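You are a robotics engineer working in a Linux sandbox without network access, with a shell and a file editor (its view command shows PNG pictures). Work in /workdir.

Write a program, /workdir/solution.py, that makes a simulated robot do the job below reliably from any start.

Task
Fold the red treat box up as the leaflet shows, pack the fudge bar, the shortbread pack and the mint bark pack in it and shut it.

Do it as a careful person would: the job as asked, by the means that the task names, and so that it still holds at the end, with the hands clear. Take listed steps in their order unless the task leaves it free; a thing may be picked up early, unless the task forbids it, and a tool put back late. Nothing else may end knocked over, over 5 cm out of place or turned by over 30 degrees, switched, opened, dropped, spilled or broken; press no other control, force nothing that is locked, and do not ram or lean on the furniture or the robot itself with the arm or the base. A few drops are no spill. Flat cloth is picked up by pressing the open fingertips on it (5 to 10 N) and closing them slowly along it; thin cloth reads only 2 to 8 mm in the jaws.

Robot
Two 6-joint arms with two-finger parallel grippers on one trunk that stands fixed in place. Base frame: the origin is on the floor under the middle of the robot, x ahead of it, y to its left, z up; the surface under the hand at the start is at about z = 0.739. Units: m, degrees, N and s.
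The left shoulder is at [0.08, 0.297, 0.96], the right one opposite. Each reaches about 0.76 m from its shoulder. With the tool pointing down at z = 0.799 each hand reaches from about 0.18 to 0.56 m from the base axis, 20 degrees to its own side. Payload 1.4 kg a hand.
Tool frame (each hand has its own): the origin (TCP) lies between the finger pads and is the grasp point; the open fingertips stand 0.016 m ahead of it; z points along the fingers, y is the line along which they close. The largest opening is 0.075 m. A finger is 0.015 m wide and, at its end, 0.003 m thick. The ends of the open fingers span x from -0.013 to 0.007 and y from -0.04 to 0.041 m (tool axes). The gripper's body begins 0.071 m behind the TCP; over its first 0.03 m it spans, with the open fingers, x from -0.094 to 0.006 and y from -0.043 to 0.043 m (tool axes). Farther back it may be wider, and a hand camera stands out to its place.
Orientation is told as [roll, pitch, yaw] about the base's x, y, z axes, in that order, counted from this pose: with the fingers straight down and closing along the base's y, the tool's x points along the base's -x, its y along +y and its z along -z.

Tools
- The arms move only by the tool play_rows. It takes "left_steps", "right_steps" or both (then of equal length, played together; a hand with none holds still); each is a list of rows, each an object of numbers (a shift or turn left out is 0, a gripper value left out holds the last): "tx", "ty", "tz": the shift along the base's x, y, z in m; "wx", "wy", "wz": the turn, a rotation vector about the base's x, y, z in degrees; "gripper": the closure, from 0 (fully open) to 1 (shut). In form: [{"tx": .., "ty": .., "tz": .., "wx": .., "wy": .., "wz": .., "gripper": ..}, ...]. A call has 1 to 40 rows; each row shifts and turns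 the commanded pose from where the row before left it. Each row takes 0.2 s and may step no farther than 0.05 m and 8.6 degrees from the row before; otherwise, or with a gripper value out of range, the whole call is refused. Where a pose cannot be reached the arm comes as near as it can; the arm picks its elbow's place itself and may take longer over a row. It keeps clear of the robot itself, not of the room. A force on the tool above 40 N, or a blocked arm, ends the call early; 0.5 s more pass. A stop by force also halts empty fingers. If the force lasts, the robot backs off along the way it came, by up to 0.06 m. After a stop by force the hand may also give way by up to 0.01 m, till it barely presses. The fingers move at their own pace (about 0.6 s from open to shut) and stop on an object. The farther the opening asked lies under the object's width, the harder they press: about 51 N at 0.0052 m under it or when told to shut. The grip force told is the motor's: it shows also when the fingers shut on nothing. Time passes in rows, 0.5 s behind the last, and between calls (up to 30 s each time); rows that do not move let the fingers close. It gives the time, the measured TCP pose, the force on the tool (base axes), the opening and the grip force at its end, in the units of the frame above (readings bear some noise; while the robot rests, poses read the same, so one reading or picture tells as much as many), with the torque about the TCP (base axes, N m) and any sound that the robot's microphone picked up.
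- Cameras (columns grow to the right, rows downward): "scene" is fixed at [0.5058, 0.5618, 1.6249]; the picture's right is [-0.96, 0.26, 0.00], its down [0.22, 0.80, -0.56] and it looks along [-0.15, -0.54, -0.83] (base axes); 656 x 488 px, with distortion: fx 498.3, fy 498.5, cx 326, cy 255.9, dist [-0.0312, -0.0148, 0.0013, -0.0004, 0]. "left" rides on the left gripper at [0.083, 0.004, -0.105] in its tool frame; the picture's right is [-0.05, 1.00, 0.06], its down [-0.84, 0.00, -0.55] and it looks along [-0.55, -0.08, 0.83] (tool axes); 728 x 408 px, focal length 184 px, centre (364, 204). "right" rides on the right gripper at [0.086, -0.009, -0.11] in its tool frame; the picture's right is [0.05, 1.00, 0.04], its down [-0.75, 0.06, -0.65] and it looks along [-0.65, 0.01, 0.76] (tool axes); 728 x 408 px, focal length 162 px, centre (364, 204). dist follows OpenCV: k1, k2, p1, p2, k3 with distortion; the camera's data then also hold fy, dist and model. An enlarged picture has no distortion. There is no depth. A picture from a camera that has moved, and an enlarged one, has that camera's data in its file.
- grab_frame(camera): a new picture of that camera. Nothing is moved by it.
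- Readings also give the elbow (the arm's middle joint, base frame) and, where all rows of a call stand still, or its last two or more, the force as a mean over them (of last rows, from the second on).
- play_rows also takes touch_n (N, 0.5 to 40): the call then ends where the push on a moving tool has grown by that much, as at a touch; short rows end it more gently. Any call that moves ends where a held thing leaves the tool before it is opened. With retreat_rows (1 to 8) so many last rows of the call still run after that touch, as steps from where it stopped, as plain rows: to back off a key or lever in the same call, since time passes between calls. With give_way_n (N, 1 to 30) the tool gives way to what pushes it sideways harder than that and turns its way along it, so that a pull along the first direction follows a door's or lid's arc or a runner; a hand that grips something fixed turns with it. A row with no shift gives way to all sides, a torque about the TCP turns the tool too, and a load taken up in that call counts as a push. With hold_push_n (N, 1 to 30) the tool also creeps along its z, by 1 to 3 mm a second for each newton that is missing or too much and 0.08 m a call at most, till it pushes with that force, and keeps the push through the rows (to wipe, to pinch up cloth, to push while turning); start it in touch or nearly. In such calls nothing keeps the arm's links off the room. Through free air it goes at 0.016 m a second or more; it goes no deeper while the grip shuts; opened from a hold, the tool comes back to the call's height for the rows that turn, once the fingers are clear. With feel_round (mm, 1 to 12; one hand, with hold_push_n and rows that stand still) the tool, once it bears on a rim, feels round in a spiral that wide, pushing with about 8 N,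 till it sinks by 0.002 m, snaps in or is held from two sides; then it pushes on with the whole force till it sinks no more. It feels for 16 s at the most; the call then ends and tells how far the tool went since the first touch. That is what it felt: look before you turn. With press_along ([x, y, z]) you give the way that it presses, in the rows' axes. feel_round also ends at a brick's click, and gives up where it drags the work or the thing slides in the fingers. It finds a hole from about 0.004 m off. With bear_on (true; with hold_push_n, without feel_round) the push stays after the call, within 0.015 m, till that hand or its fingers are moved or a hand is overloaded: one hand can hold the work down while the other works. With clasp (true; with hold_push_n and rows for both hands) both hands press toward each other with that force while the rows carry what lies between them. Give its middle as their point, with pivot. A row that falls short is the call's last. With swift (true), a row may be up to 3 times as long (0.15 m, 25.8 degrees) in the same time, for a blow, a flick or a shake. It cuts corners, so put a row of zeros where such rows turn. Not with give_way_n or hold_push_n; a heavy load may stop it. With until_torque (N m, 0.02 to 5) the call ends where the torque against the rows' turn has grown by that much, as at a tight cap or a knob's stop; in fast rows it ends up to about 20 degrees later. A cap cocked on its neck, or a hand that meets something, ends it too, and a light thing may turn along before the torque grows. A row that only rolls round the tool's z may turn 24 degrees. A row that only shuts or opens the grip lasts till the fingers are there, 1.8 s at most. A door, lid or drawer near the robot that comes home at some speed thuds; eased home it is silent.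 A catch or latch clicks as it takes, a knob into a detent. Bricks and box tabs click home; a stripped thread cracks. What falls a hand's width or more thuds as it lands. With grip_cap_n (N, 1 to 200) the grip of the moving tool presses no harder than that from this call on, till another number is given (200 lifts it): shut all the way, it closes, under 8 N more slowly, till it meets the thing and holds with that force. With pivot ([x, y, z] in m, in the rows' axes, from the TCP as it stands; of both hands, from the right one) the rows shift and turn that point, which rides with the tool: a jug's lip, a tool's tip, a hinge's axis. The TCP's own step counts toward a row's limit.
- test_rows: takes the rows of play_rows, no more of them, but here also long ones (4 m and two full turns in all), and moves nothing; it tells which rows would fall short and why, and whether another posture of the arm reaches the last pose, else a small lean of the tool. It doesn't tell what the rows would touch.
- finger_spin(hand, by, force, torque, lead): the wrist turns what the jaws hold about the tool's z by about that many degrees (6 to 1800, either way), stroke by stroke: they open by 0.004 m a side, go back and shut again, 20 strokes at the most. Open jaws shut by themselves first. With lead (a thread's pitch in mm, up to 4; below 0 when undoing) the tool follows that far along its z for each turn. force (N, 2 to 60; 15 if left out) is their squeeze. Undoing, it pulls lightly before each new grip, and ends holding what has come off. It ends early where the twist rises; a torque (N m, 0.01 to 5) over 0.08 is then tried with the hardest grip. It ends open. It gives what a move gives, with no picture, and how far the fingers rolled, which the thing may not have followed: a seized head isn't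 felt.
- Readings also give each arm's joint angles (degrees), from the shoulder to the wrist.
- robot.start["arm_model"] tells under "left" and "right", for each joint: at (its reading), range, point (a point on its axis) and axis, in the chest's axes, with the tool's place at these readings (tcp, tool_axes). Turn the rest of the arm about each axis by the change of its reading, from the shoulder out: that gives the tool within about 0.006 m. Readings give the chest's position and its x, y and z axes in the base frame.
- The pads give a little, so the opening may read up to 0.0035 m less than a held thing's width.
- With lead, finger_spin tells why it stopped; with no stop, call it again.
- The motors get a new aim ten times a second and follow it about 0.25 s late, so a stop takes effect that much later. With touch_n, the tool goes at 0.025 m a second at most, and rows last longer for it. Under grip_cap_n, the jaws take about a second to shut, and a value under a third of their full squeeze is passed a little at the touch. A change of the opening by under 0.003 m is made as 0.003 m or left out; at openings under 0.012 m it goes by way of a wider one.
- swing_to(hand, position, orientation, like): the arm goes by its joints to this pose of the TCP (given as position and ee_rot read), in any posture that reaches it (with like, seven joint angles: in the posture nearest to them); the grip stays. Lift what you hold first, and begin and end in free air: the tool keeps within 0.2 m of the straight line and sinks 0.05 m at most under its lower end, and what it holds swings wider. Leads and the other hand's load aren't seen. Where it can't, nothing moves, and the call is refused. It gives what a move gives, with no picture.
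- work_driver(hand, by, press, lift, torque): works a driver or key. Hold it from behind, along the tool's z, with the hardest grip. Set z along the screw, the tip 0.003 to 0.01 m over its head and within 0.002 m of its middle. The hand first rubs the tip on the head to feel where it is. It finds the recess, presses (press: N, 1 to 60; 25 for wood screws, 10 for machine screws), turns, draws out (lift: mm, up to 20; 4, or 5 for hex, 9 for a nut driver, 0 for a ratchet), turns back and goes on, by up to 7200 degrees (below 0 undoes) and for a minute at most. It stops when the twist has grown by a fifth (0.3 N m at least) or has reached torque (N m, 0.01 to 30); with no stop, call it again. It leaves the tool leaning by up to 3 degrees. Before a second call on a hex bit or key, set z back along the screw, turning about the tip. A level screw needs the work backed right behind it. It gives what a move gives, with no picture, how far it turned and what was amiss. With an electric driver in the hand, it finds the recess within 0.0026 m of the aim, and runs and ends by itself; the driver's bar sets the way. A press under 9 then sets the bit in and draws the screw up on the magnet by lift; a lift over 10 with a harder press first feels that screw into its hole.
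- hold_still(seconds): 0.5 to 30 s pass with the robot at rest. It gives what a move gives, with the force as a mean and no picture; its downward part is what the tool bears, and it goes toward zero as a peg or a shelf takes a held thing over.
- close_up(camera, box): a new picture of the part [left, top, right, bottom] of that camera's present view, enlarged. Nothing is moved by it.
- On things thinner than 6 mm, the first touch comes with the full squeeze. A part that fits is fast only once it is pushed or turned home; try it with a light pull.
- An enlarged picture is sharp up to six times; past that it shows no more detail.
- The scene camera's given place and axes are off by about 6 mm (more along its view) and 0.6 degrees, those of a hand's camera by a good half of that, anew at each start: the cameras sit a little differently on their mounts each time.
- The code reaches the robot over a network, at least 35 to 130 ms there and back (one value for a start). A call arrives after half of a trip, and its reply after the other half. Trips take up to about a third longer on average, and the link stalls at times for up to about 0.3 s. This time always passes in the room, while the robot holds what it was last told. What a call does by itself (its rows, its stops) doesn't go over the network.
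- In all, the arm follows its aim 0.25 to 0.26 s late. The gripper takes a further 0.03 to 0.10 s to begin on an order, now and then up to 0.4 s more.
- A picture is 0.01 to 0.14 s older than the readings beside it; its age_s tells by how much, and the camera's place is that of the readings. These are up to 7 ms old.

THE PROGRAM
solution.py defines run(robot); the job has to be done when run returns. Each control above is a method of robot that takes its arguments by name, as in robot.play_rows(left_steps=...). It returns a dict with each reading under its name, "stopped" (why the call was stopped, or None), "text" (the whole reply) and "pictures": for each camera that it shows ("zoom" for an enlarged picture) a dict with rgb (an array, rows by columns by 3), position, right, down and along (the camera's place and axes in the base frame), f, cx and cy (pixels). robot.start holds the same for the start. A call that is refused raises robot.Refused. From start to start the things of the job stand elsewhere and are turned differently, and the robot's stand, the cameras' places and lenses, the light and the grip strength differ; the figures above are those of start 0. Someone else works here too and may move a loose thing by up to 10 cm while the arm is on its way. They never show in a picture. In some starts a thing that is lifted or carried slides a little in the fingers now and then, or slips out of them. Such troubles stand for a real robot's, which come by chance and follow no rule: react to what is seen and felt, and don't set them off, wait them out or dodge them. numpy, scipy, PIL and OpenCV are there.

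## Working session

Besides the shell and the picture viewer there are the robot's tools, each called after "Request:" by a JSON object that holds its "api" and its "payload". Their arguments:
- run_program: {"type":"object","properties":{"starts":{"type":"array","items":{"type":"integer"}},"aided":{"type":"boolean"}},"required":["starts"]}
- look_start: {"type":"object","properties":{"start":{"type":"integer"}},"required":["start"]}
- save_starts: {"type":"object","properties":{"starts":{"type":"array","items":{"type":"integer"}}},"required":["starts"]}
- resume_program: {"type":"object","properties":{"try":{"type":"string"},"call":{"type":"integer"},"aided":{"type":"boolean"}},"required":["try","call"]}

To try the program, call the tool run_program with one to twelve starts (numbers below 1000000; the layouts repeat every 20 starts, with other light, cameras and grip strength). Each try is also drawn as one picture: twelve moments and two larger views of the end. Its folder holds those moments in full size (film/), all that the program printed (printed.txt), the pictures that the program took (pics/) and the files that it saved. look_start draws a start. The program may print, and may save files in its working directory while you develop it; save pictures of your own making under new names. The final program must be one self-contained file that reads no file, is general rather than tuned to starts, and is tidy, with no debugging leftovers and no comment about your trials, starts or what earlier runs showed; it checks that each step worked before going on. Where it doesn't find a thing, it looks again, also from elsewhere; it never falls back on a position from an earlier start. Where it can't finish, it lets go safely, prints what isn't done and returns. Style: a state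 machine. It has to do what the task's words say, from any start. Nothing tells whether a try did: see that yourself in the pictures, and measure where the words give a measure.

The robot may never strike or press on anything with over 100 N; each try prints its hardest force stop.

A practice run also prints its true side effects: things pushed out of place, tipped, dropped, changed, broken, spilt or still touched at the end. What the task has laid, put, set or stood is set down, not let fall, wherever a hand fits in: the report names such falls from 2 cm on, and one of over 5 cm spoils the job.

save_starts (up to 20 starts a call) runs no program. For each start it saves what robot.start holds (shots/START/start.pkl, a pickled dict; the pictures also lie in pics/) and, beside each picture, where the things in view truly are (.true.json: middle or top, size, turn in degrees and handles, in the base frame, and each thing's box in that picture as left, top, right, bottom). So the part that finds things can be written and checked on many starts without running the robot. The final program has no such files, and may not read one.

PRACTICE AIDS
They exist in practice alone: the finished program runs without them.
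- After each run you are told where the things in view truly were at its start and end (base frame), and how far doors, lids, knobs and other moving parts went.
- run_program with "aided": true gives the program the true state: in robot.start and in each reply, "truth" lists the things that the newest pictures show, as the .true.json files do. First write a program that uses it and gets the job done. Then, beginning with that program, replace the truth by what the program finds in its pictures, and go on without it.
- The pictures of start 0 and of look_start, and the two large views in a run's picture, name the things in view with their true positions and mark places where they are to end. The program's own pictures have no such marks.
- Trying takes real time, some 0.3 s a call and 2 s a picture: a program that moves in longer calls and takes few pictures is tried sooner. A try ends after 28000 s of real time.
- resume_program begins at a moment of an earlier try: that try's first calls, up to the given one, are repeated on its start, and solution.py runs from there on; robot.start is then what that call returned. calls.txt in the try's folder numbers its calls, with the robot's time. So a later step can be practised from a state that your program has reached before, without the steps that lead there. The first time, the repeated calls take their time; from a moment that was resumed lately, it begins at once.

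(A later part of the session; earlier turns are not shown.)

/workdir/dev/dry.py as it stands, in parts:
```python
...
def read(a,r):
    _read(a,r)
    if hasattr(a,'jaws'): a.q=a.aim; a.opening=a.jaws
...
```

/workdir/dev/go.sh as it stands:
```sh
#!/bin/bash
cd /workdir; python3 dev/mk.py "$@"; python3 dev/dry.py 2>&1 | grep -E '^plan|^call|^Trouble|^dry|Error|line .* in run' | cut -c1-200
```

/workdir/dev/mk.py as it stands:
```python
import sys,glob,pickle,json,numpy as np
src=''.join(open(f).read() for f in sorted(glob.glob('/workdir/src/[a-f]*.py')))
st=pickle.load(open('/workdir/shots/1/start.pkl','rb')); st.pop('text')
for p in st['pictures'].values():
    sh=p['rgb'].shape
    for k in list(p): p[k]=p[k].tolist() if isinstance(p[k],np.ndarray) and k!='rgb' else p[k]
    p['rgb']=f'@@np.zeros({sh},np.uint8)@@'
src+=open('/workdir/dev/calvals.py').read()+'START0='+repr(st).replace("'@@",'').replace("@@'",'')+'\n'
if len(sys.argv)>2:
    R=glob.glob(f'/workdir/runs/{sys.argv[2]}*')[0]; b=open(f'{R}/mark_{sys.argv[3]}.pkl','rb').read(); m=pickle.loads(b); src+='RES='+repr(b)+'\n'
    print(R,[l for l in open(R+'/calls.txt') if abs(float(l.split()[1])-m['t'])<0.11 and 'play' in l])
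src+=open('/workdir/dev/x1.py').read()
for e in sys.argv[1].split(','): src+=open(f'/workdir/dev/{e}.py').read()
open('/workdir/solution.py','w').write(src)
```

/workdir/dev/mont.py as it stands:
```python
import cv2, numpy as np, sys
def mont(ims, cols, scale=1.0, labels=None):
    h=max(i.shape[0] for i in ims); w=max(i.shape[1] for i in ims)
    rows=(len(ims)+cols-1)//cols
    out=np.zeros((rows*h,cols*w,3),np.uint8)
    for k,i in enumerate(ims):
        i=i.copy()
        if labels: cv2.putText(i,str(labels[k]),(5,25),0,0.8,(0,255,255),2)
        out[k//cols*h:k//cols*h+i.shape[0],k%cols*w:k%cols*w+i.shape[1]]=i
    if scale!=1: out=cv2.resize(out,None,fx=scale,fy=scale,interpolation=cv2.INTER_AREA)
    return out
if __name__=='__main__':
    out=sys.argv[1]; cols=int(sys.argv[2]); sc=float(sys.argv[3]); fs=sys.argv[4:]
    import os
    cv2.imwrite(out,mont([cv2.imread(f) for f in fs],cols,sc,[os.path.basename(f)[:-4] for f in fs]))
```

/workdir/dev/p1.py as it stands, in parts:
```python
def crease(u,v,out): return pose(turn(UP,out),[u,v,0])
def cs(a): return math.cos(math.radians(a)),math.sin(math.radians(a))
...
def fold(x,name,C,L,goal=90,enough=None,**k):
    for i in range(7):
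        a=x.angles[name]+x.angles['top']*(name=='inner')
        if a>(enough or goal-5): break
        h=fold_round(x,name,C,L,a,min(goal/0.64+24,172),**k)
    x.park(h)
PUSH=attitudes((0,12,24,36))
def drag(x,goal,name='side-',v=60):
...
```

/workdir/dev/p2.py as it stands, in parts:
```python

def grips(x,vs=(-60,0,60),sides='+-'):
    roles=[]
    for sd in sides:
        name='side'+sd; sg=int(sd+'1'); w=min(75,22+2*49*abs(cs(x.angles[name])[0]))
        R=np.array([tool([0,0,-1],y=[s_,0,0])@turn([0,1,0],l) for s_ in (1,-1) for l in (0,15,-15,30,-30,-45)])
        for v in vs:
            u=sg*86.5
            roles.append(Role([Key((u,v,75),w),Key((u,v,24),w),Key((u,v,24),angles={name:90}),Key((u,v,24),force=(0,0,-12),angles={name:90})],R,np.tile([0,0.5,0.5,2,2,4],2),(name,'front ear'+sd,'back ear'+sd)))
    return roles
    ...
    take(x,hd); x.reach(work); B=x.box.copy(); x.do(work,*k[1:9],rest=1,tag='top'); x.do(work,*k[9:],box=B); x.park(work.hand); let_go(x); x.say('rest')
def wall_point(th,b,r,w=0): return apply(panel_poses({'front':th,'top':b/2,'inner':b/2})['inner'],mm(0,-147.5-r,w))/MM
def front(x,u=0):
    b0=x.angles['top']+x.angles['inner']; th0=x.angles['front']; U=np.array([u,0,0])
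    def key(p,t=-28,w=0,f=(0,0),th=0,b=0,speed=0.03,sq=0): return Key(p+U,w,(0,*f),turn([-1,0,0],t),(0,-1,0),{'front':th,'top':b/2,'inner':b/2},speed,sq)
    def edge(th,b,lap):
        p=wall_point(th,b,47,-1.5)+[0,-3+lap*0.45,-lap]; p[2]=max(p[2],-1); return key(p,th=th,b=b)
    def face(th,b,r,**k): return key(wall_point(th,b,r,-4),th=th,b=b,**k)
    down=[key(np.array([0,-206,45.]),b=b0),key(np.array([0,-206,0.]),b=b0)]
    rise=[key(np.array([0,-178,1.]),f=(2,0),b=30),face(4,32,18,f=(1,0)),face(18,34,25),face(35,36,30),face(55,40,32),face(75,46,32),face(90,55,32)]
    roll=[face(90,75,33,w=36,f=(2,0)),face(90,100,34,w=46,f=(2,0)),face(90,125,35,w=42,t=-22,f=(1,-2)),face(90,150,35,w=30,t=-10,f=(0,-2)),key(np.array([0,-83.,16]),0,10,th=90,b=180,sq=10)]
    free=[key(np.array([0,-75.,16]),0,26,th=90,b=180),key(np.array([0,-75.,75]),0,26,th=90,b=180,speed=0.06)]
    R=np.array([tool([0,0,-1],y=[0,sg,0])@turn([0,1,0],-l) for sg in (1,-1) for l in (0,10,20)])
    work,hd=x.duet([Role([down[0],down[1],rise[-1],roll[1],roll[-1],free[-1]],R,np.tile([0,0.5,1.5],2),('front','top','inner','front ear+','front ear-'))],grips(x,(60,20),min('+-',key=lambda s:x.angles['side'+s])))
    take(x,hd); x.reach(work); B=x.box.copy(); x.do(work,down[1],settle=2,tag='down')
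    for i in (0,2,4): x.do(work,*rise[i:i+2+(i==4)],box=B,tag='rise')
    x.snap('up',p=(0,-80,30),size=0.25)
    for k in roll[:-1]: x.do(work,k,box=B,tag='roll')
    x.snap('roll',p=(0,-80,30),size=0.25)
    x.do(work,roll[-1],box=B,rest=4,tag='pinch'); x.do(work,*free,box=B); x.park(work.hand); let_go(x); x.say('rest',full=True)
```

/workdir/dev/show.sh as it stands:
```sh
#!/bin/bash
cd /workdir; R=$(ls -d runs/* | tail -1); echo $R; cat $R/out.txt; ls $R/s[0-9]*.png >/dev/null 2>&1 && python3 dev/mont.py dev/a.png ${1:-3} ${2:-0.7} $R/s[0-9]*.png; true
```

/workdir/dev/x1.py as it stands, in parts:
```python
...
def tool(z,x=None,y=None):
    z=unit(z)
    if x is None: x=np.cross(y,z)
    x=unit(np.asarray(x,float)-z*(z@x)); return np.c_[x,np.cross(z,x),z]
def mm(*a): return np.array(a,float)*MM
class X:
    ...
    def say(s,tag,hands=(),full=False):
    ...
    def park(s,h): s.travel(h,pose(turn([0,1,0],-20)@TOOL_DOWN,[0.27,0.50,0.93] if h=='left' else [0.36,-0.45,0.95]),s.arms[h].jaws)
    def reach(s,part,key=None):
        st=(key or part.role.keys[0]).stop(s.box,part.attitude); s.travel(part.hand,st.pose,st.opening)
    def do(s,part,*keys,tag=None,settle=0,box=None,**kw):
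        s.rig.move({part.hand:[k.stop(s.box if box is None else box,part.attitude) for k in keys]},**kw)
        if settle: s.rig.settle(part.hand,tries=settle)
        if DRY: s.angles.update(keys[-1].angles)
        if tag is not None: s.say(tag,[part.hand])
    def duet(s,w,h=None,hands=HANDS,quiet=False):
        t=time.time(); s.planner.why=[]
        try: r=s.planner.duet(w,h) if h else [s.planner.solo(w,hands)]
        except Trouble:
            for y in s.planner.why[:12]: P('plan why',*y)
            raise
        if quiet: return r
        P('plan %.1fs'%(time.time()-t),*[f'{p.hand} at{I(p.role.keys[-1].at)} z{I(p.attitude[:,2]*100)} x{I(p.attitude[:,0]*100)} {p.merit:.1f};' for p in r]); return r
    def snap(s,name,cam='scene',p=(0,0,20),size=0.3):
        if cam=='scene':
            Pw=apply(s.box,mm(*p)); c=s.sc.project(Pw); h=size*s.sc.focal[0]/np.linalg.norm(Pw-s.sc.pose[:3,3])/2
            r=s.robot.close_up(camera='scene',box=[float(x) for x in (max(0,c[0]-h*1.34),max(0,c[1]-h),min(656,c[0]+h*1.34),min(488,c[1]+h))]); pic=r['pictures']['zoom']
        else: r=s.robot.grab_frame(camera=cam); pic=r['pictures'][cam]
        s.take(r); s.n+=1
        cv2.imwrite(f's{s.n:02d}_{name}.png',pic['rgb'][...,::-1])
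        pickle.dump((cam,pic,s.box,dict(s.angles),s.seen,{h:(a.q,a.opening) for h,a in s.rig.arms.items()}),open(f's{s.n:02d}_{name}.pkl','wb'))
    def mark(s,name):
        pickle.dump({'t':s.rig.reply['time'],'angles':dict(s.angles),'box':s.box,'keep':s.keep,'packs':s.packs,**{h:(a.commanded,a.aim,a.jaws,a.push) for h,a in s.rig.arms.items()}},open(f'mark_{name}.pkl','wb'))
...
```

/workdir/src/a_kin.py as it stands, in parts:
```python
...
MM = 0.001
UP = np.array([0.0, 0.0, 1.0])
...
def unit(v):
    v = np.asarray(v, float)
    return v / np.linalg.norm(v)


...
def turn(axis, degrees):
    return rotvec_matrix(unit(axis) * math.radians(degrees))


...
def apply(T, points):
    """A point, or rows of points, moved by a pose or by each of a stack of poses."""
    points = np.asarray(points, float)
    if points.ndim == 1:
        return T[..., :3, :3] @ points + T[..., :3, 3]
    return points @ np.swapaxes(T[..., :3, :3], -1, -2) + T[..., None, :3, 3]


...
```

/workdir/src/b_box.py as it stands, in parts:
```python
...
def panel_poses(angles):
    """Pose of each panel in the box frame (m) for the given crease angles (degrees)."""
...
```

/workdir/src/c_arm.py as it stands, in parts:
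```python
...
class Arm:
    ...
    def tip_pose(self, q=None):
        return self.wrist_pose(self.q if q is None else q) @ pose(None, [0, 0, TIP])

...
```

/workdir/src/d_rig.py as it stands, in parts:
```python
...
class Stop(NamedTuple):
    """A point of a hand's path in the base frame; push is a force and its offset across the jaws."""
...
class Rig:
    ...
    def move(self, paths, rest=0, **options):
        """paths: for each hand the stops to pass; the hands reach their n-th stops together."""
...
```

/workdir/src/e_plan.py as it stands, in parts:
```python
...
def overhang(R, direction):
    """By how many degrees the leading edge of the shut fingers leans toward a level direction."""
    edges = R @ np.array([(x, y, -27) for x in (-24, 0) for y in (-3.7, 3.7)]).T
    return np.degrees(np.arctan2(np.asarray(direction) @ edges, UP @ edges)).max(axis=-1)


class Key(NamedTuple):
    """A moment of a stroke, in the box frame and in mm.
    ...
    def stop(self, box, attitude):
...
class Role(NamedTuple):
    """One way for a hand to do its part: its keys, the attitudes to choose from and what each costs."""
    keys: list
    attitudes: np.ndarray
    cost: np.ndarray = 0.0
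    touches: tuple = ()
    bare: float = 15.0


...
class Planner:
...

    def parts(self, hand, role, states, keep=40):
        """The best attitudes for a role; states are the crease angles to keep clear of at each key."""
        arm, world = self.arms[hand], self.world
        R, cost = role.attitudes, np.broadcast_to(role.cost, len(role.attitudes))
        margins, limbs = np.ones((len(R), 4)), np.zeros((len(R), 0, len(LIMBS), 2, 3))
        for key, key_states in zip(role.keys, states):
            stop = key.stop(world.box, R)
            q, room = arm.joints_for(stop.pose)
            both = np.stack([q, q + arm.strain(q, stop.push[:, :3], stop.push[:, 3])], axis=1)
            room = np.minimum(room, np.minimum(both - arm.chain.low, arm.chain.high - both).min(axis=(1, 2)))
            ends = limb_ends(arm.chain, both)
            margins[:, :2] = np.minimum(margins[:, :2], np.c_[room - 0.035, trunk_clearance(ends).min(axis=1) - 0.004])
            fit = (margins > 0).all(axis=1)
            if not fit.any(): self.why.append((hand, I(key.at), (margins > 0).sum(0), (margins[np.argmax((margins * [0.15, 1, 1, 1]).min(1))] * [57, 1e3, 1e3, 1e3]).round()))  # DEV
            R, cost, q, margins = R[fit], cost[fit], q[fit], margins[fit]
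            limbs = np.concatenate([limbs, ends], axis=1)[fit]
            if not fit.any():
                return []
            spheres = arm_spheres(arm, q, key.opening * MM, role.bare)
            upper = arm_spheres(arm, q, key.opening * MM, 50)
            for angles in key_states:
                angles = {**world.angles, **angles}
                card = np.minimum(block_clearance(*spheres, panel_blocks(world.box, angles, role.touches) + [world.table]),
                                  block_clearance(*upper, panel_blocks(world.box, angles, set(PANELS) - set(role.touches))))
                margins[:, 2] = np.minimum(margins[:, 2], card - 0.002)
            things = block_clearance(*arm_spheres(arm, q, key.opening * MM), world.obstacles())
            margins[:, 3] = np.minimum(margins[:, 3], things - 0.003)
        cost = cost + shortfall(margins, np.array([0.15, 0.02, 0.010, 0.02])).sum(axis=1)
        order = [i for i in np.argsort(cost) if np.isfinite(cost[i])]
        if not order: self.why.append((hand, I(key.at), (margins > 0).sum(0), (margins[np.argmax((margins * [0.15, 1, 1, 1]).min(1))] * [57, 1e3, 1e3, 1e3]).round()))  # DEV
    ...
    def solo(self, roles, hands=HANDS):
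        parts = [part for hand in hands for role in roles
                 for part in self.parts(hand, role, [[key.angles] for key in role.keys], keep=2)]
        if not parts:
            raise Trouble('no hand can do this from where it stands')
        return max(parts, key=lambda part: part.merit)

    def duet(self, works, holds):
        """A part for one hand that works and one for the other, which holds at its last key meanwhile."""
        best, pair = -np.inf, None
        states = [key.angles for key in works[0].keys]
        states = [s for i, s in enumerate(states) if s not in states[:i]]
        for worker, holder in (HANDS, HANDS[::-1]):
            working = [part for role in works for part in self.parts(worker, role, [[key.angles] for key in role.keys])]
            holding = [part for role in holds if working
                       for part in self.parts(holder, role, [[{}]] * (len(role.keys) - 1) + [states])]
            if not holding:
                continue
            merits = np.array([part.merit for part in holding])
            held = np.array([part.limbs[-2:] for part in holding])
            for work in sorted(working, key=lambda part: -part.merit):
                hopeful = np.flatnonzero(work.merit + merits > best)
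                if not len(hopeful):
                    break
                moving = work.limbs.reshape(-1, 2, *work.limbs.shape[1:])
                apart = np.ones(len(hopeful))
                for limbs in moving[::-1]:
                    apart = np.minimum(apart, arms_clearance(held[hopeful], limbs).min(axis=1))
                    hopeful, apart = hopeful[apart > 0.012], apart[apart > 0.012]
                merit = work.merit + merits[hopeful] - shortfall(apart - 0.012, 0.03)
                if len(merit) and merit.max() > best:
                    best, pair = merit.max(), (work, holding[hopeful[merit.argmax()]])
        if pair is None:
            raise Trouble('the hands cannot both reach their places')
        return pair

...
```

Request:
{"api": "resume_program", "payload": {"try": "034_start1", "call": 166, "aided": true}}

```text
start 1: the program ran to its end; ended at 426 s after 26 calls; force stops 0; side effects: none; picture: runs/037_start1/film.png
truly, at the start (base frame, m): red treat box middle [0.365, 0.037, 0.74], turned -179.0 degrees; fudge bar middle [0.206, 0.441, 0.749], turned -117.0 degrees; red treat box inside top [0.365, 0.035, 0.742], turned -179.0 degrees; shortbread pack middle [0.525, 0.138, 0.748], turned -92.0 degrees; mint bark pack middle [0.586, -0.322, 0.748], turned 9.0 degrees; red treat box wall top middle [0.363, 0.181, 0.74], turned to -0.0 degrees (shut 90.0, open 0.0); red treat box front wall middle [0.363, 0.153, 0.74], turned to -0.0 degrees (shut 90.0, open 0.0); red treat box inner wall middle [0.362, 0.208, 0.74], turned to 0.0 degrees (shut 90.0, open 0.0); red treat box right front ear middle [0.252, 0.153, 0.74], turned to -0.0 degrees (shut 90.0, open 0.0); red treat box left front ear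 middle [0.474, 0.156, 0.74], turned to -0.0 degrees (shut 90.0, open 0.0); red treat box right back ear middle [0.255, -0.081, 0.74], turned to 0.0 degrees (shut 90.0, open 0.0); red treat box right side middle [0.253, 0.035, 0.74], turned to 0.0 degrees (shut 90.0, open 0.0); red treat box back wall middle [0.366, -0.08, 0.74], turned to -0.0 degrees (shut 90.0, open 0.0); red treat box left side middle [0.476, 0.038, 0.74], turned to 0.0 degrees (shut 90.0, open 0.0); red treat box right lid wing middle [0.267, -0.195, 0.74], turned to 0.0 degrees (shut 90.0, open 0.0); red treat box lid middle [0.368, -0.191, 0.74], turned to 0.0 degrees (shut 90.0, open 0.0)
truly, at the end (base frame, m): red treat box middle [0.378, -0.028, 0.74], turned -179.0 degrees; fudge bar middle [0.206, 0.441, 0.749], turned -117.0 degrees; red treat box inside top [0.378, -0.029, 0.742], turned -179.0 degrees; shortbread pack middle [0.54, 0.139, 0.748], turned -84.0 degrees; mint bark pack middle [0.586, -0.322, 0.748], turned 9.0 degrees; red treat box lid flap middle [0.383, -0.361, 0.74], turned to 0.0 degrees (shut 90.0, open 0.0); red treat box lid middle [0.382, -0.255, 0.74], turned to 0.0 degrees (shut 90.0, open 0.0); red treat box right lid wing middle [0.281, -0.26, 0.74], turned to 0.1 degrees (shut 90.0, open 0.0); red treat box left lid wing middle [0.483, -0.256, 0.74], turned to 0.2 degrees (shut 90.0, open 0.0); red treat box right back ear middle [0.286, -0.145, 0.764], turned to -1.1 degrees (shut 90.0, open 0.0); spray bottle middle [0.709, -0.453, 0.874], turned -158.0 degrees; red treat box back wall middle [0.38, -0.144, 0.74], turned to -0.0 degrees (shut 90.0, open 0.0); red treat box left back ear middle [0.471, -0.142, 0.764], turned to 0.0 degrees (shut 90.0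, open 0.0); red treat box inner wall middle [0.375, 0.141, 0.753], turned to 8.9 degrees (shut 90.0, open 0.0); red treat box wall top middle [0.375, 0.116, 0.741], turned to 17.8 degrees (shut 90.0, open 0.0)
truly, parts that move: red treat box wall top turns from 90 (shut) to 0 (open) degrees: -0 at the start, -0 to 22.2 on the way, 17.8 at the end; red treat box front wall turns from 90 (shut) to 0 (open) degrees: -0 at the start, -0 to 11.5 on the way, -0 at the end; red treat box inner wall turns from 90 (shut) to 0 (open) degrees: 0 at the start, 0 to 26.4 on the way, 8.9 at the end; red treat box right front ear turns from 90 (shut) to 0 (open) degrees: -0 at the start, -0 to 69.9 on the way, 69.8 at the end; red treat box left front ear turns from 90 (shut) to 0 (open) degrees: -0 at the start, -0 to 74.8 on the way, 74.6 at the end; red treat box right back ear turns from 90 (shut) to 0 (open) degrees: 0 at the start, -1.1 to 0 on the way, -1.1 at the end; red treat box right side turns from 90 (shut) to 0 (open) degrees: 0 at the start, 0 to 88.8 on the way, 74.8 at the end; red treat box back wall turns from 90 (shut) to 0 (open) degrees: -0 at the start, -0.2 to 0.1 on the way, -0 at the end
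```

```bash
cd /workdir && dev/show.sh 3 0.7
```

```text
runs/037_start1
plan 0.1s left at(0 -75 75) z(0 0 -100) x(100 0 0) -0.0; right at(86 60 24) z(0 -50 -87) x(0 87 -50) -2.0;
grip R(87 61 24) e(-5 0 0) F(0 0 14) o2.2/54N box(377 -27 -179) top=4 inner=8? front ear+=70 front ear-=75 side+=89 side-=78
down L(0 -206 0) e(0 0 0) F(-1 -2 3) box(377 -27 -179)
rise L(1 -189 5) e(1 -25 -8) F(1 -9 -3) box(377 -27 -179) top=5 inner=10
rise L(2 -167 47) e(1 -17 -13) F(0 -3 -7) box(377 -27 -179) top=22 front=12 inner=26
rise L(4 -67 77) e(2 -2 1) F(6 -4 1) box(378 -27 -179) top=18 front=-0 inner=9
roll L(4 -67 64) e(3 6 5) F(0 1 4) o36.1/0N box(378 -27 -179)
roll L(4 -67 46) e(3 6 5) F(-1 1 4) o46.2/0N box(378 -27 -179)
roll L(5 -75 26) e(4 -1 -2) F(6 -4 1) o43.1/0N box(378 -27 -179)
roll L(4 -83 16) e(3 -4 -4) F(7 -4 2) o30.4/0N box(378 -27 -179)
pinch L(3 -90 18) e(2 -2 2) F(6 -5 1) box(378 -27 -179)
rest box(378 -27 -179) top=18 inner=9 front ear+=70? front ear-=75? back ear+=-1 side+=89? side-=78?
```

View /workdir/dev/a.png

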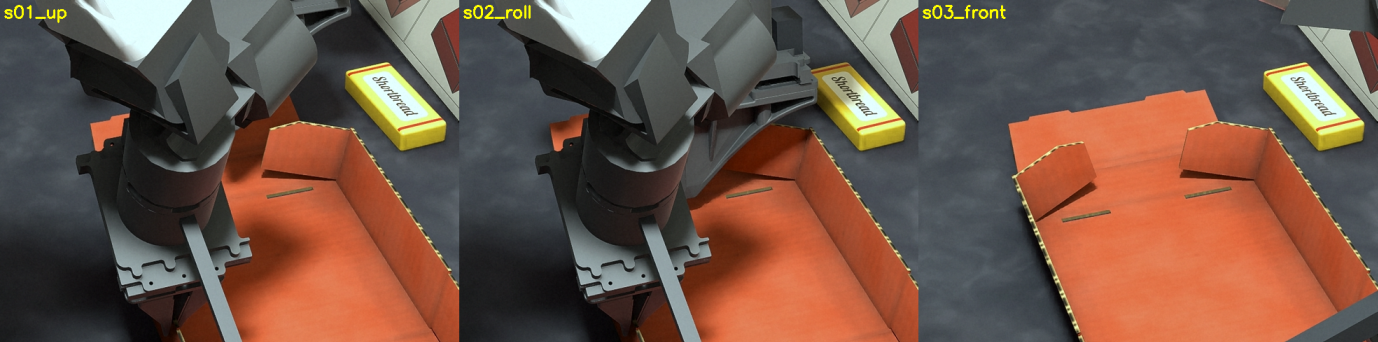

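```bash
cd /workdir && python3 - <<'E'
s=open('dev/p2.py').read()
a=s.index("def grips"); b=s.index("def wall_point")
s=s[:a]+'''def grips(x,vs=(-60,0,60),sides='+-',lean=0):
    roles=[]
    for sd in sides:
        name='side'+sd; sg=int(sd+'1'); w=min(75,22+2*49*abs(cs(x.angles[name]+lean)[0]))
        R=np.array([tool([0,0,-1],y=[s_,0,0])@turn([0,1,0],l) for s_ in (1,-1) for l in (0,15,-15,30,-30,-45)])
        for v in vs:
            def key(r,w,f=0,l=lean): T=turn([0,sg,0],l); return Key([sg*86.5,v,0]+T[:,2]*r,w,(0,0,-f),T,angles={} if w else {name:90-l})
            roles.append(Role([key(75,w),key(24,w),key(24,0),key(24,0,12,-3),key(24,0,12)],R,np.tile([0,0.5,0.5,2,2,4],2),(name,'front ear'+sd,'back ear'+sd)))
    return roles
def take(x,part):
    k=part.role.keys; x.reach(part); x.do(part,k[1],settle=2); B=x.box.copy(); x.do(part,k[2],grip_cap_n=200,rest=3); x.do(part,k[-1],box=B,tag='grip'); x.keep['hold']=(part.hand,k[0].stop(B,part.attitude).pose,k[0].opening*MM)
def let_go(x):
    h,T,w=x.keep['hold']; a=x.arms[h]; x.rig.move({h:[Stop(a.tip_pose(a.aim),0),Stop(a.tip_pose(a.aim),w),Stop(T,w)]},grip_cap_n=200); x.park(h)
def ear(x,name,top=155,F=1.5):
    su=int(name[-1]+'1'); sv=-1 if name[0]=='f' else 1; a0=x.angles[name]
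    def key(a,up=0,now=None,speed=0.05,f=0):
        M=panel_poses({**x.angles,name:a})[name]; return Key(apply(M,mm(su*113,sv*128,-6))/MM+UP*up,force=M[:3,2]*f,angles={name:a if now is None else now},speed=speed)
    arc=[key(a,f=F*a/top) for a in np.linspace(a0,top,7)]; k=[key(a0-35,45,a0),key(a0-35,0,a0)]+arc+[key(115),key(85),key(68,0,90),key(68,45,90)]
    n=panel_poses({**x.angles,name:top})[name][:3,2]; o=overhang(PUSH,unit(n*[1,1,0])); ok=o<12
    work,hd=x.duet([Role(k[:2]+arc[3::3]+k[-1:],PUSH[ok],(4*(1+PUSH[:,2,2]))[ok],(name,))],[r for sd in '+-' for r in grips(x,(-sv*60,0),sd,90-x.angles['side'+sd])])
    take(x,hd); x.reach(work); B=x.box.copy(); x.do(work,*k[1:9],rest=1,tag='top'); x.do(work,*k[9:],box=B); x.park(work.hand); let_go(x); x.say('rest')
'''+s[b:]
a=s.index("    down=[key(np.array([0,-206"); b=s.index("    roll=")
s=s[:a]+'''    e=wall_point(0,b0,47,-1.5); down=[key(np.array([0,e[1]-25,e[2]+25]),b=b0),key(np.array([0,e[1]-6,6.]),b=b0)]
    b1=max(b0,40); rise=[face(2,b1+8,16,f=(1,0)),face(15,b1+10,18,f=(1,0.5)),face(30,b1+12,21,f=(1,0.5)),face(45,b1+14,24,f=(1,0.5)),face(60,b1+16,27,f=(1.5,0.5)),face(75,b1+18,30,f=(1.5,0)),face(88,b1+20,32,f=(1.5,0))]
'''+s[b:]
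s=s.replace("key=lambda s:x.angles['side'+s])))","key=lambda s:x.angles['side'+s]),12))")
s=s.replace("    for i in (0,2,4): x.do(work,*rise[i:i+2+(i==4)],box=B,tag='rise')\n","    for i in (0,2,4): x.do(work,*rise[i:i+2],box=B,tag='rise')\n    x.do(hd,hd.role.keys[3],box=B,tag='upright'); x.do(work,rise[6],box=B,tag='rise')\n")
s=s.replace("face(90,75,33,w=36","face(90,80,33,w=38")
open('dev/p2.py','w').write(s)
E
cat > dev/e12.py <<'E'

def main(x):
    drag(x,(0.38,-0.03,-180))
    fold(x,'inner',crease(0,-144,-90),50,goal=70,enough=35); x.mark('creased')
    ear(x,'front ear+'); ear(x,'front ear-'); x.snap('ears',p=(0,-80,30),size=0.25); x.say('ears',full=True); x.mark('ears')
    front(x); x.snap('front',p=(0,-80,30),size=0.25); x.say('front',full=True); x.mark('front')
E
dev/go.sh p1,p2,e12 033 sides
```

```text
/workdir/runs/033_start1 ['119 253.9 s play_rows\n']
dry ok
plan 0.0s right at(-61 86 74) z(18 -26 -95) x(-5 -97 25) -2.0;
plan 0.0s left at(0 -126 2) z(-17 0 -98) x(98 0 -17) -0.5;
plan 0.2s left at(65 -109 83) z(0 21 -98) x(50 85 18) -0.2; right at(-91 60 24) z(0 -26 -97) x(0 97 -26) -0.5;
plan 0.2s left at(-57 -109 77) z(-10 18 -98) x(27 95 15) -0.1; right at(-91 60 24) z(0 -26 -97) x(0 -97 26) -1.0;
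plan 0.1s left at(0 -75 75) z(0 0 -100) x(100 0 0) -0.0; right at(91 60 23) z(0 -26 -97) x(0 97 -26) -10.1;
```

Request:
{"api": "resume_program", "payload": {"try": "033_start1", "call": 119, "aided": true}}

```text
start 1: the program ran to its end; ended at 468 s after 95 calls; force stops 0; side effects: none; picture: runs/038_start1/film.png
truly, at the start (base frame, m): red treat box middle [0.365, 0.037, 0.74], turned -179.0 degrees; fudge bar middle [0.206, 0.441, 0.749], turned -117.0 degrees; red treat box inside top [0.365, 0.035, 0.742], turned -179.0 degrees; shortbread pack middle [0.525, 0.138, 0.748], turned -92.0 degrees; mint bark pack middle [0.586, -0.322, 0.748], turned 9.0 degrees; red treat box wall top middle [0.363, 0.181, 0.74], turned to -0.0 degrees (shut 90.0, open 0.0); red treat box front wall middle [0.363, 0.153, 0.74], turned to -0.0 degrees (shut 90.0, open 0.0); red treat box inner wall middle [0.362, 0.208, 0.74], turned to 0.0 degrees (shut 90.0, open 0.0); red treat box right front ear middle [0.252, 0.153, 0.74], turned to -0.0 degrees (shut 90.0, open 0.0); red treat box left front ear middle [0.474, 0.156, 0.74], turned to -0.0 degrees (shut 90.0, open 0.0); red treat box right back ear middle [0.255, -0.081, 0.74], turned to 0.0 degrees (shut 90.0, open 0.0); red treat box right side middle [0.253, 0.035, 0.74], turned to 0.0 degrees (shut 90.0, open 0.0); red treat box back wall middle [0.366, -0.08, 0.74], turned to -0.0 degrees (shut 90.0, open 0.0); red treat box left side middle [0.476, 0.038, 0.74], turned to 0.0 degrees (shut 90.0, open 0.0); red treat box right lid wing middle [0.267, -0.195, 0.74], turned to 0.0 degrees (shut 90.0, open 0.0); red treat box lid middle [0.368, -0.191, 0.74], turned to 0.0 degrees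 (shut 90.0, open 0.0)
truly, at the end (base frame, m): red treat box middle [0.375, -0.048, 0.74], turned -179.0 degrees; fudge bar middle [0.206, 0.441, 0.749], turned -117.0 degrees; red treat box inside top [0.375, -0.05, 0.742], turned -179.0 degrees; shortbread pack middle [0.54, 0.139, 0.748], turned -84.0 degrees; mint bark pack middle [0.586, -0.322, 0.748], turned 9.0 degrees; red treat box lid flap middle [0.379, -0.382, 0.74], turned to 0.0 degrees (shut 90.0, open 0.0); red treat box lid middle [0.378, -0.276, 0.74], turned to -0.0 degrees (shut 90.0, open 0.0); red treat box right lid wing middle [0.276, -0.28, 0.74], turned to 0.0 degrees (shut 90.0, open 0.0); red treat box left lid wing middle [0.479, -0.278, 0.74], turned to 0.0 degrees (shut 90.0, open 0.0); red treat box right back ear middle [0.277, -0.165, 0.761], turned to 0.1 degrees (shut 90.0, open 0.0); red treat box back wall middle [0.376, -0.165, 0.74], turned to 0.0 degrees (shut 90.0, open 0.0); red treat box left back ear middle [0.468, -0.163, 0.764], turned to 0.0 degrees (shut 90.0, open 0.0); spray bottle middle [0.709, -0.453, 0.874], turned -158.0 degrees; red treat box inner wall middle [0.373, 0.113, 0.76], turned to 53.3 degrees (shut 90.0, open 0.0)
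truly, parts that move: red treat box wall top turns from 90 (shut) to 0 (open) degrees: -0 at the start, -0.1 to 13.5 on the way, 1.2 at the end; red treat box front wall turns from 90 (shut) to 0 (open) degrees: -0 at the start, -0.1 to 0.3 on the way, -0 at the end; red treat box inner wall turns from 90 (shut) to 0 (open) degrees: 0 at the start, 0 to 104.8 on the way, 53.3 at the end; red treat box right front ear turns from 90 (shut) to 0 (open) degrees: -0 at the start, -0 to 154.6 on the way, 79.6 at the end; red treat box left front ear turns from 90 (shut) to 0 (open) degrees: -0 at the start, -0 to 149.9 on the way, 77.1 at the end; red treat box right back ear turns from 90 (shut) to 0 (open) degrees: 0 at the start, 0 to 0.1 on the way, 0.1 at the end; red treat box right side turns from 90 (shut) to 0 (open) degrees: 0 at the start, 0 to 67.4 on the way, 58.4 at the end; red treat box back wall turns from 90 (shut) to 0 (open) degrees: -0 at the start, -0 to 0.4 on the way, 0 at the end
```

```bash
cd /workdir && dev/show.sh 4 0.55
```

```text
runs/038_start1
plan 0.0s right at(-61 86 74) z(18 -26 -95) x(-5 -97 25) -2.0;
grip R(-91 61 27) e(0 1 -1) F(6 2 0) o2.2/55N box(423 -2 178) front ear-=2 side+=67 side-=80
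dragged R(-93 62 26) e(0 -2 -1) F(-9 -2 4) o2.2/55N box(379 -25 179)
free R(-101 62 69) e(0 -1 -5) F(0 -2 -4) o29.9/0N box(379 -25 179)
plan 0.0s left at(0 -126 2) z(-17 0 -98) x(98 0 -17) -0.5;
d18 w20 66/8:0 F25 | 56/6:44 F22 slip(3 1) box(379 -28 180) inner=10
d19 w21 63/13:11 F20 | 49/5:49 F17 slip(8 2) box(379 -30 180) inner=14
d19 w21 63/13:15 F20 | 47/0:51 F16 slip(9 2) box(378 -35 180) inner=17
d20 w22 62/13:18 F19 | 46/3:56 F17 | 44/6:55 F21 slip(13 4) box(378 -40 180) inner=23
d21 w23 61/12:24 F21 | 44/5:64 F18 | 42/5:62 F21 slip(12 2) box(377 -44 -180) inner=28
d23 w24 65/11:28 F20 | 42/5:71 F17 | 42/4:71 F21 slip(11 2) box(377 -48 -180) inner=33
d26 w27 65/9:35 F22 | 36/0:104 F17 | 26/0:115 F18 slip(0 2) box(377 -47 -180) inner=53
plan 0.2s left at(65 -109 83) z(0 21 -98) x(50 85 18) -0.6; right at(-91 60 24) z(0 -26 -97) x(0 97 -26) -0.5;
grip R(-91 62 18) e(2 2 -5) F(1 1 10) o2.2/55N box(375 -47 -180)
top L(81 -57 32) e(5 -1 -1) F(-2 0 3) box(375 -48 -179) front ear+=155 side+=58
rest box(375 -48 -180)
plan 0.2s left at(-58 -109 78) z(-10 18 -98) x(27 95 15) -0.1; right at(-91 60 23) z(0 -26 -97) x(0 -97 26) -0.9;
grip R(-91 63 21) e(0 2 -3) F(2 0 11) o2.2/55N box(375 -48 -179) front ear+=80
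top L(-71 -57 32) e(0 -2 1) F(9 -6 1) box(375 -49 -179) front ear-=150
rest box(375 -48 -179)
ears box(375 -48 -179) top=1? inner=53 front ear+=80? front ear-=150? side+=58? side-=78?
plan why right (91 60 23) [1 1 0 1] [ 36. 7. -4. 200.]
plan why right (91 20 23) [1 1 0 1] [ 31. 6. -6. 193.]
plan why right (0 -200 66) [0 5 6 6] [-112. 49. 1000. 1000.]
TROUBLE the hands cannot both reach their places
at L(100 -549 189) e(2 1 -1) F(-4 -2 1) R(23 401 207) e(2 -1 -3) F(-6 3 2) o22.0/0N box(375 -48 -179) top=1? inner=53 front ear+=80? front ear-=150? side+=58? side-=78?
```

View /workdir/dev/a.png

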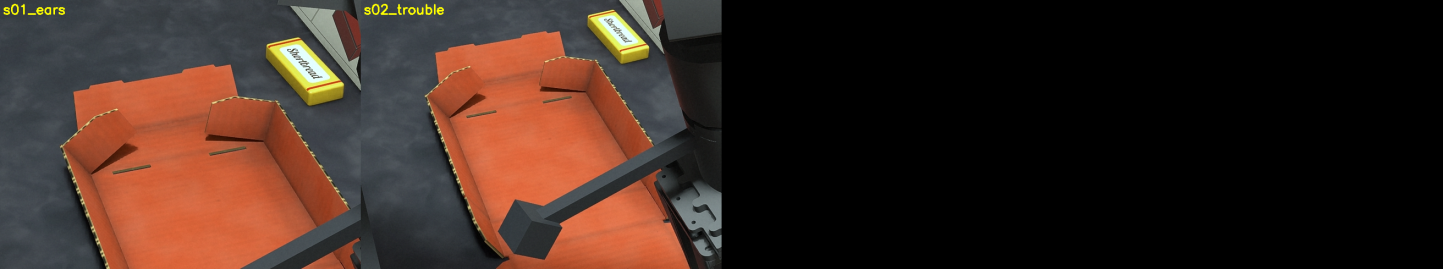

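```bash
cd /workdir
python3 - <<'E'
s=open('dev/p2.py').read()
s=s.replace("x.park(work.hand); let_go(x); x.say('rest')\n","x.angles[name]=78; x.park(work.hand); let_go(x); x.say('rest')\n")
open('dev/p2.py','w').write(s)
E
cat > dev/e13.py <<'E'

def main(x):
    x.angles['front ear-']=77
    front(x); x.snap('front',p=(0,-80,30),size=0.25); x.mark('front')
E
dev/go.sh p1,p2,e13 038 ears
```

```text
/workdir/runs/038_start1 ['212 467.6 s play_rows\n']
plan why right (91 60 23) [1 1 0 1] [ 36. 7. -4. 200.]
plan why right (91 20 23) [1 1 0 1] [ 31. 6. -6. 193.]
plan why right (0 -200 66) [0 5 6 6] [-112. 49. 1000. 1000.]
  File "/workdir/solution.py", line 771, in run
Trouble: the hands cannot both reach their places
```

```bash
cd /workdir && python3 - <<'E'
s=open('src/e_plan.py').read()
s=s.replace("""            holding = [part for role in holds if working
                       for part in self.parts(holder, role, [[{}]] * (len(role.keys) - 1) + [states])]""","""            holding = [part for role in holds if working for part in self.parts(holder, role, states)]""")
s=s.replace("self.parts(worker, role, [[key.angles] for key in role.keys])]","self.parts(worker, role)]")
s=s.replace("""        parts = [part for hand in hands for role in roles
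                 for part in self.parts(hand, role, [[key.angles] for key in role.keys], keep=2)]""","""        parts = [part for hand in hands for role in roles for part in self.parts(hand, role, keep=2)]""")
s=s.replace('''    def parts(self, hand, role, states, keep=40):
        """The best attitudes for a role; states are the crease angles to keep clear of at each key."""''','''    def parts(self, hand, role, states=({},), keep=40):
        """The best attitudes for a role; states are further crease angles to keep clear of at its last key."""''')
s=s.replace("for key, key_states in zip(role.keys, states):","for key in role.keys:")
s=s.replace("""            for angles in key_states:
                angles = {**world.angles, **angles}""","""            for angles in states if key is role.keys[-1] else [{}]:
                angles = {**world.angles, **key.angles, **angles}""")
open('src/e_plan.py','w').write(s)
E
dev/go.sh p1,p2,e13 038 ears
```

```text
/workdir/runs/038_start1 ['212 467.6 s play_rows\n']
plan why right (91 60 23) [1 1 0 1] [ 36. 7. -4. 200.]
plan why right (91 20 23) [1 1 0 1] [ 31. 6. -6. 193.]
plan why right (0 -200 66) [0 5 6 6] [-112. 49. 1000. 1000.]
  File "/workdir/solution.py", line 769, in run
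Trouble: the hands cannot both reach their places
```

Request:
{"api": "resume_program", "payload": {"try": "038_start1", "call": 212, "aided": true}}

```text
start 1: the program ran to its end; ended at 469 s after 2 calls; force stops 0; side effects: none; picture: runs/039_start1/film.png
truly, at the start (base frame, m): red treat box middle [0.365, 0.037, 0.74], turned -179.0 degrees; fudge bar middle [0.206, 0.441, 0.749], turned -117.0 degrees; red treat box inside top [0.365, 0.035, 0.742], turned -179.0 degrees; shortbread pack middle [0.525, 0.138, 0.748], turned -92.0 degrees; mint bark pack middle [0.586, -0.322, 0.748], turned 9.0 degrees; red treat box wall top middle [0.363, 0.181, 0.74], turned to -0.0 degrees (shut 90.0, open 0.0); red treat box front wall middle [0.363, 0.153, 0.74], turned to -0.0 degrees (shut 90.0, open 0.0); red treat box inner wall middle [0.362, 0.208, 0.74], turned to 0.0 degrees (shut 90.0, open 0.0); red treat box right front ear middle [0.252, 0.153, 0.74], turned to -0.0 degrees (shut 90.0, open 0.0); red treat box left front ear middle [0.474, 0.156, 0.74], turned to -0.0 degrees (shut 90.0, open 0.0); red treat box right back ear middle [0.255, -0.081, 0.74], turned to 0.0 degrees (shut 90.0, open 0.0); red treat box right side middle [0.253, 0.035, 0.74], turned to 0.0 degrees (shut 90.0, open 0.0); red treat box back wall middle [0.366, -0.08, 0.74], turned to -0.0 degrees (shut 90.0, open 0.0); red treat box left side middle [0.476, 0.038, 0.74], turned to 0.0 degrees (shut 90.0, open 0.0); red treat box right lid wing middle [0.267, -0.195, 0.74], turned to 0.0 degrees (shut 90.0, open 0.0); red treat box lid middle [0.368, -0.191, 0.74], turned to 0.0 degrees (shut 90.0, open 0.0)
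truly, at the end (base frame, m): red treat box middle [0.375, -0.048, 0.74], turned -179.0 degrees; fudge bar middle [0.206, 0.441, 0.749], turned -117.0 degrees; red treat box inside top [0.375, -0.05, 0.742], turned -179.0 degrees; shortbread pack middle [0.54, 0.139, 0.748], turned -84.0 degrees; mint bark pack middle [0.586, -0.322, 0.748], turned 9.0 degrees; red treat box lid flap middle [0.379, -0.382, 0.74], turned to 0.0 degrees (shut 90.0, open 0.0); red treat box lid middle [0.378, -0.276, 0.74], turned to -0.0 degrees (shut 90.0, open 0.0); red treat box right lid wing middle [0.276, -0.28, 0.74], turned to 0.0 degrees (shut 90.0, open 0.0); red treat box left lid wing middle [0.479, -0.278, 0.74], turned to 0.0 degrees (shut 90.0, open 0.0); red treat box right back ear middle [0.277, -0.165, 0.761], turned to 0.1 degrees (shut 90.0, open 0.0); red treat box back wall middle [0.376, -0.165, 0.74], turned to 0.0 degrees (shut 90.0, open 0.0); red treat box left back ear middle [0.468, -0.163, 0.764], turned to 0.0 degrees (shut 90.0, open 0.0); spray bottle middle [0.709, -0.453, 0.874], turned -158.0 degrees; red treat box inner wall middle [0.373, 0.113, 0.76], turned to 53.3 degrees (shut 90.0, open 0.0)
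truly, parts that move: red treat box wall top turns from 90 (shut) to 0 (open) degrees: -0 at the start, -0.1 to 13.5 on the way, 1.2 at the end; red treat box front wall turns from 90 (shut) to 0 (open) degrees: -0 at the start, -0.1 to 0.3 on the way, -0 at the end; red treat box inner wall turns from 90 (shut) to 0 (open) degrees: 0 at the start, 0 to 104.8 on the way, 53.3 at the end; red treat box right front ear turns from 90 (shut) to 0 (open) degrees: -0 at the start, -0 to 154.6 on the way, 79.6 at the end; red treat box left front ear turns from 90 (shut) to 0 (open) degrees: -0 at the start, -0 to 149.9 on the way, 77.1 at the end; red treat box right back ear turns from 90 (shut) to 0 (open) degrees: 0 at the start, 0 to 0.1 on the way, 0.1 at the end; red treat box right side turns from 90 (shut) to 0 (open) degrees: 0 at the start, 0 to 67.4 on the way, 58.4 at the end; red treat box back wall turns from 90 (shut) to 0 (open) degrees: -0 at the start, -0 to 0.4 on the way, 0 at the end
```

```bash
cd /workdir && dev/show.sh 3 0.7
```

```text
runs/039_start1
plan why right (91 60 23) [1 1 0 1] [ 36. 7. -4. 200.]
plan why right (91 20 23) [1 1 0 1] [ 31. 6. -6. 193.]
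plan why right (0 -200 66) [0 5 6 6] [-112. 49. 1000. 1000.]
TROUBLE the hands cannot both reach their places
at L(100 -549 189) e(2 1 -1) F(-4 -3 1) R(22 401 207) e(2 0 -3) F(-6 3 2) o22.0/0N box(375 -48 -179) top=1? inner=53 front ear+=80? front ear-=77? side+=58? side-=78?
```

View /workdir/dev/a.png

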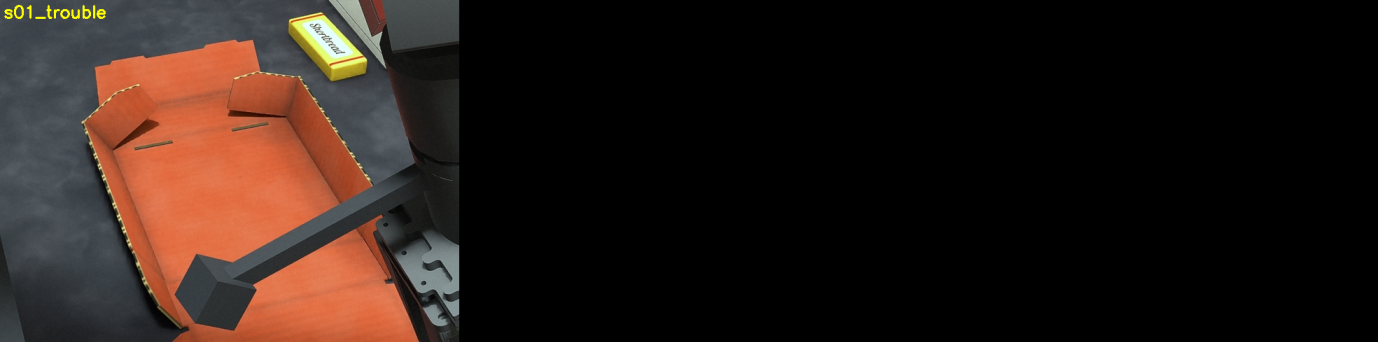

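```bash
cd /workdir && python3 - <<'E'
s=open('src/e_plan.py').read()
s=s.replace("    bare: float = 15.0\n","    depth: float = 50.0\n")
s=s.replace("key.opening * MM, role.bare)","key.opening * MM, 15)").replace("key.opening * MM, 50)","key.opening * MM, role.depth)")
open('src/e_plan.py','w').write(s)
s=open('dev/p2.py').read()
s=s.replace("(name,'front ear'+sd,'back ear'+sd)))","(name,'front ear'+sd,'back ear'+sd),90))")
open('dev/p2.py','w').write(s)
E
dev/go.sh p1,p2,e13 038 ears
```

```text
/workdir/runs/038_start1 ['212 467.6 s play_rows\n']
dry ok
plan 0.1s left at(0 -75 75) z(-17 0 -98) x(98 0 -17) -0.5; right at(91 60 23) z(0 -50 -87) x(0 -87 50) -4.6;
```

Request:
{"api": "resume_program", "payload": {"try": "038_start1", "call": 212, "aided": true}}

```text
start 1: the program ran to its end; ended at 519 s after 28 calls; force stops 0; side effects: none; picture: runs/040_start1/film.png
truly, at the start (base frame, m): red treat box middle [0.365, 0.037, 0.74], turned -179.0 degrees; fudge bar middle [0.206, 0.441, 0.749], turned -117.0 degrees; red treat box inside top [0.365, 0.035, 0.742], turned -179.0 degrees; shortbread pack middle [0.525, 0.138, 0.748], turned -92.0 degrees; mint bark pack middle [0.586, -0.322, 0.748], turned 9.0 degrees; red treat box wall top middle [0.363, 0.181, 0.74], turned to -0.0 degrees (shut 90.0, open 0.0); red treat box front wall middle [0.363, 0.153, 0.74], turned to -0.0 degrees (shut 90.0, open 0.0); red treat box inner wall middle [0.362, 0.208, 0.74], turned to 0.0 degrees (shut 90.0, open 0.0); red treat box right front ear middle [0.252, 0.153, 0.74], turned to -0.0 degrees (shut 90.0, open 0.0); red treat box left front ear middle [0.474, 0.156, 0.74], turned to -0.0 degrees (shut 90.0, open 0.0); red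 treat box right back ear middle [0.255, -0.081, 0.74], turned to 0.0 degrees (shut 90.0, open 0.0); red treat box right side middle [0.253, 0.035, 0.74], turned to 0.0 degrees (shut 90.0, open 0.0); red treat box back wall middle [0.366, -0.08, 0.74], turned to -0.0 degrees (shut 90.0, open 0.0); red treat box left side middle [0.476, 0.038, 0.74], turned to 0.0 degrees (shut 90.0, open 0.0); red treat box right lid wing middle [0.267, -0.195, 0.74], turned to 0.0 degrees (shut 90.0, open 0.0); red treat box lid middle [0.368, -0.191, 0.74], turned to 0.0 degrees (shut 90.0, open 0.0)
truly, at the end (base frame, m): red treat box middle [0.389, -0.047, 0.74], turned -179.0 degrees; fudge bar middle [0.206, 0.441, 0.749], turned -117.0 degrees; red treat box inside top [0.389, -0.048, 0.742], turned -179.0 degrees; shortbread pack middle [0.54, 0.139, 0.748], turned -84.0 degrees; mint bark pack middle [0.586, -0.322, 0.748], turned 9.0 degrees; red treat box lid flap middle [0.392, -0.38, 0.74], turned to 0.0 degrees (shut 90.0, open 0.0); red treat box lid middle [0.391, -0.274, 0.74], turned to 0.0 degrees (shut 90.0, open 0.0); red treat box right lid wing middle [0.29, -0.278, 0.74], turned to 0.1 degrees (shut 90.0, open 0.0); red treat box left lid wing middle [0.492, -0.276, 0.74], turned to 0.1 degrees (shut 90.0, open 0.0); red treat box right back ear middle [0.294, -0.163, 0.763], turned to 0.1 degrees (shut 90.0, open 0.0); red treat box back wall middle [0.39, -0.163, 0.74], turned to 0.0 degrees (shut 90.0, open 0.0); red treat box left back ear middle [0.481, -0.161, 0.764], turned to 0.0 degrees (shut 90.0, open 0.0); spray bottle middle [0.709, -0.453, 0.874], turned -158.0 degrees; red treat box inner wall middle [0.387, 0.115, 0.76], turned to 53.3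 degrees (shut 90.0, open 0.0)
truly, parts that move: red treat box wall top turns from 90 (shut) to 0 (open) degrees: -0 at the start, -0 to 2.7 on the way, 0.3 at the end; red treat box front wall turns from 90 (shut) to 0 (open) degrees: -0 at the start, -0 to 7.8 on the way, -0 at the end; red treat box inner wall turns from 90 (shut) to 0 (open) degrees: 0 at the start, 0 to 65 on the way, 53.3 at the end; red treat box right front ear turns from 90 (shut) to 0 (open) degrees: -0 at the start, -0 to 79.6 on the way, 79.6 at the end; red treat box left front ear turns from 90 (shut) to 0 (open) degrees: -0 at the start, -0 to 77.1 on the way, 76.9 at the end; red treat box right back ear turns from 90 (shut) to 0 (open) degrees: 0 at the start, 0 to 0.1 on the way, 0.1 at the end; red treat box right side turns from 90 (shut) to 0 (open) degrees: 0 at the start, 0 to 92 on the way, 67.6 at the end; red treat box back wall turns from 90 (shut) to 0 (open) degrees: -0 at the start, -0.1 to -0 on the way, 0 at the end
```

```bash
cd /workdir && dev/show.sh 3 0.7
```

```text
runs/040_start1
plan 0.1s left at(0 -75 75) z(-17 0 -98) x(98 0 -17) -0.5; right at(91 60 23) z(0 -50 -87) x(0 -87 50) -4.6;
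grip R(91 62 24) e(-3 0 0) F(2 0 14) o2.2/55N box(377 -46 -179) inner=53? front ear+=80 front ear-=77 side+=77 side-=78
down L(-1 -182 7) e(0 -1 1) F(1 1 0) box(377 -46 -179)
rise L(3 -154 31) e(4 -3 -4) F(1 -3 -5) box(377 -46 -179) top=3 front=8 inner=65
rise L(2 -121 65) e(1 1 -1) F(-1 -1 -4) box(378 -46 -179) top=0 front=-0 inner=53
rise L(4 -75 77) e(3 4 4) F(6 -4 1) box(378 -46 -179)
upright R(84 62 24) e(-2 2 0) F(4 1 18) o2.2/55N box(378 -46 -179) side+=92
rise L(4 -55 71) e(4 5 3) F(5 -5 2) box(378 -46 -179)
roll L(4 -65 60) e(3 7 5) F(1 1 4) o38.1/0N box(378 -46 -179)
roll L(6 -65 45) e(5 6 5) F(0 0 3) o46.0/0N box(378 -46 -179)
roll L(6 -73 24) e(5 0 -3) F(5 -5 3) o42.9/0N box(378 -46 -179)
roll L(6 -85 14) e(5 -6 -6) F(5 -5 1) o29.3/0N box(378 -46 -179)
pinch L(2 -89 16) e(1 -2 0) F(6 -6 1) box(378 -46 -179)
rest box(389 -46 -179) inner=53 front ear+=80? front ear-=77? side+=92? side-=78?
```

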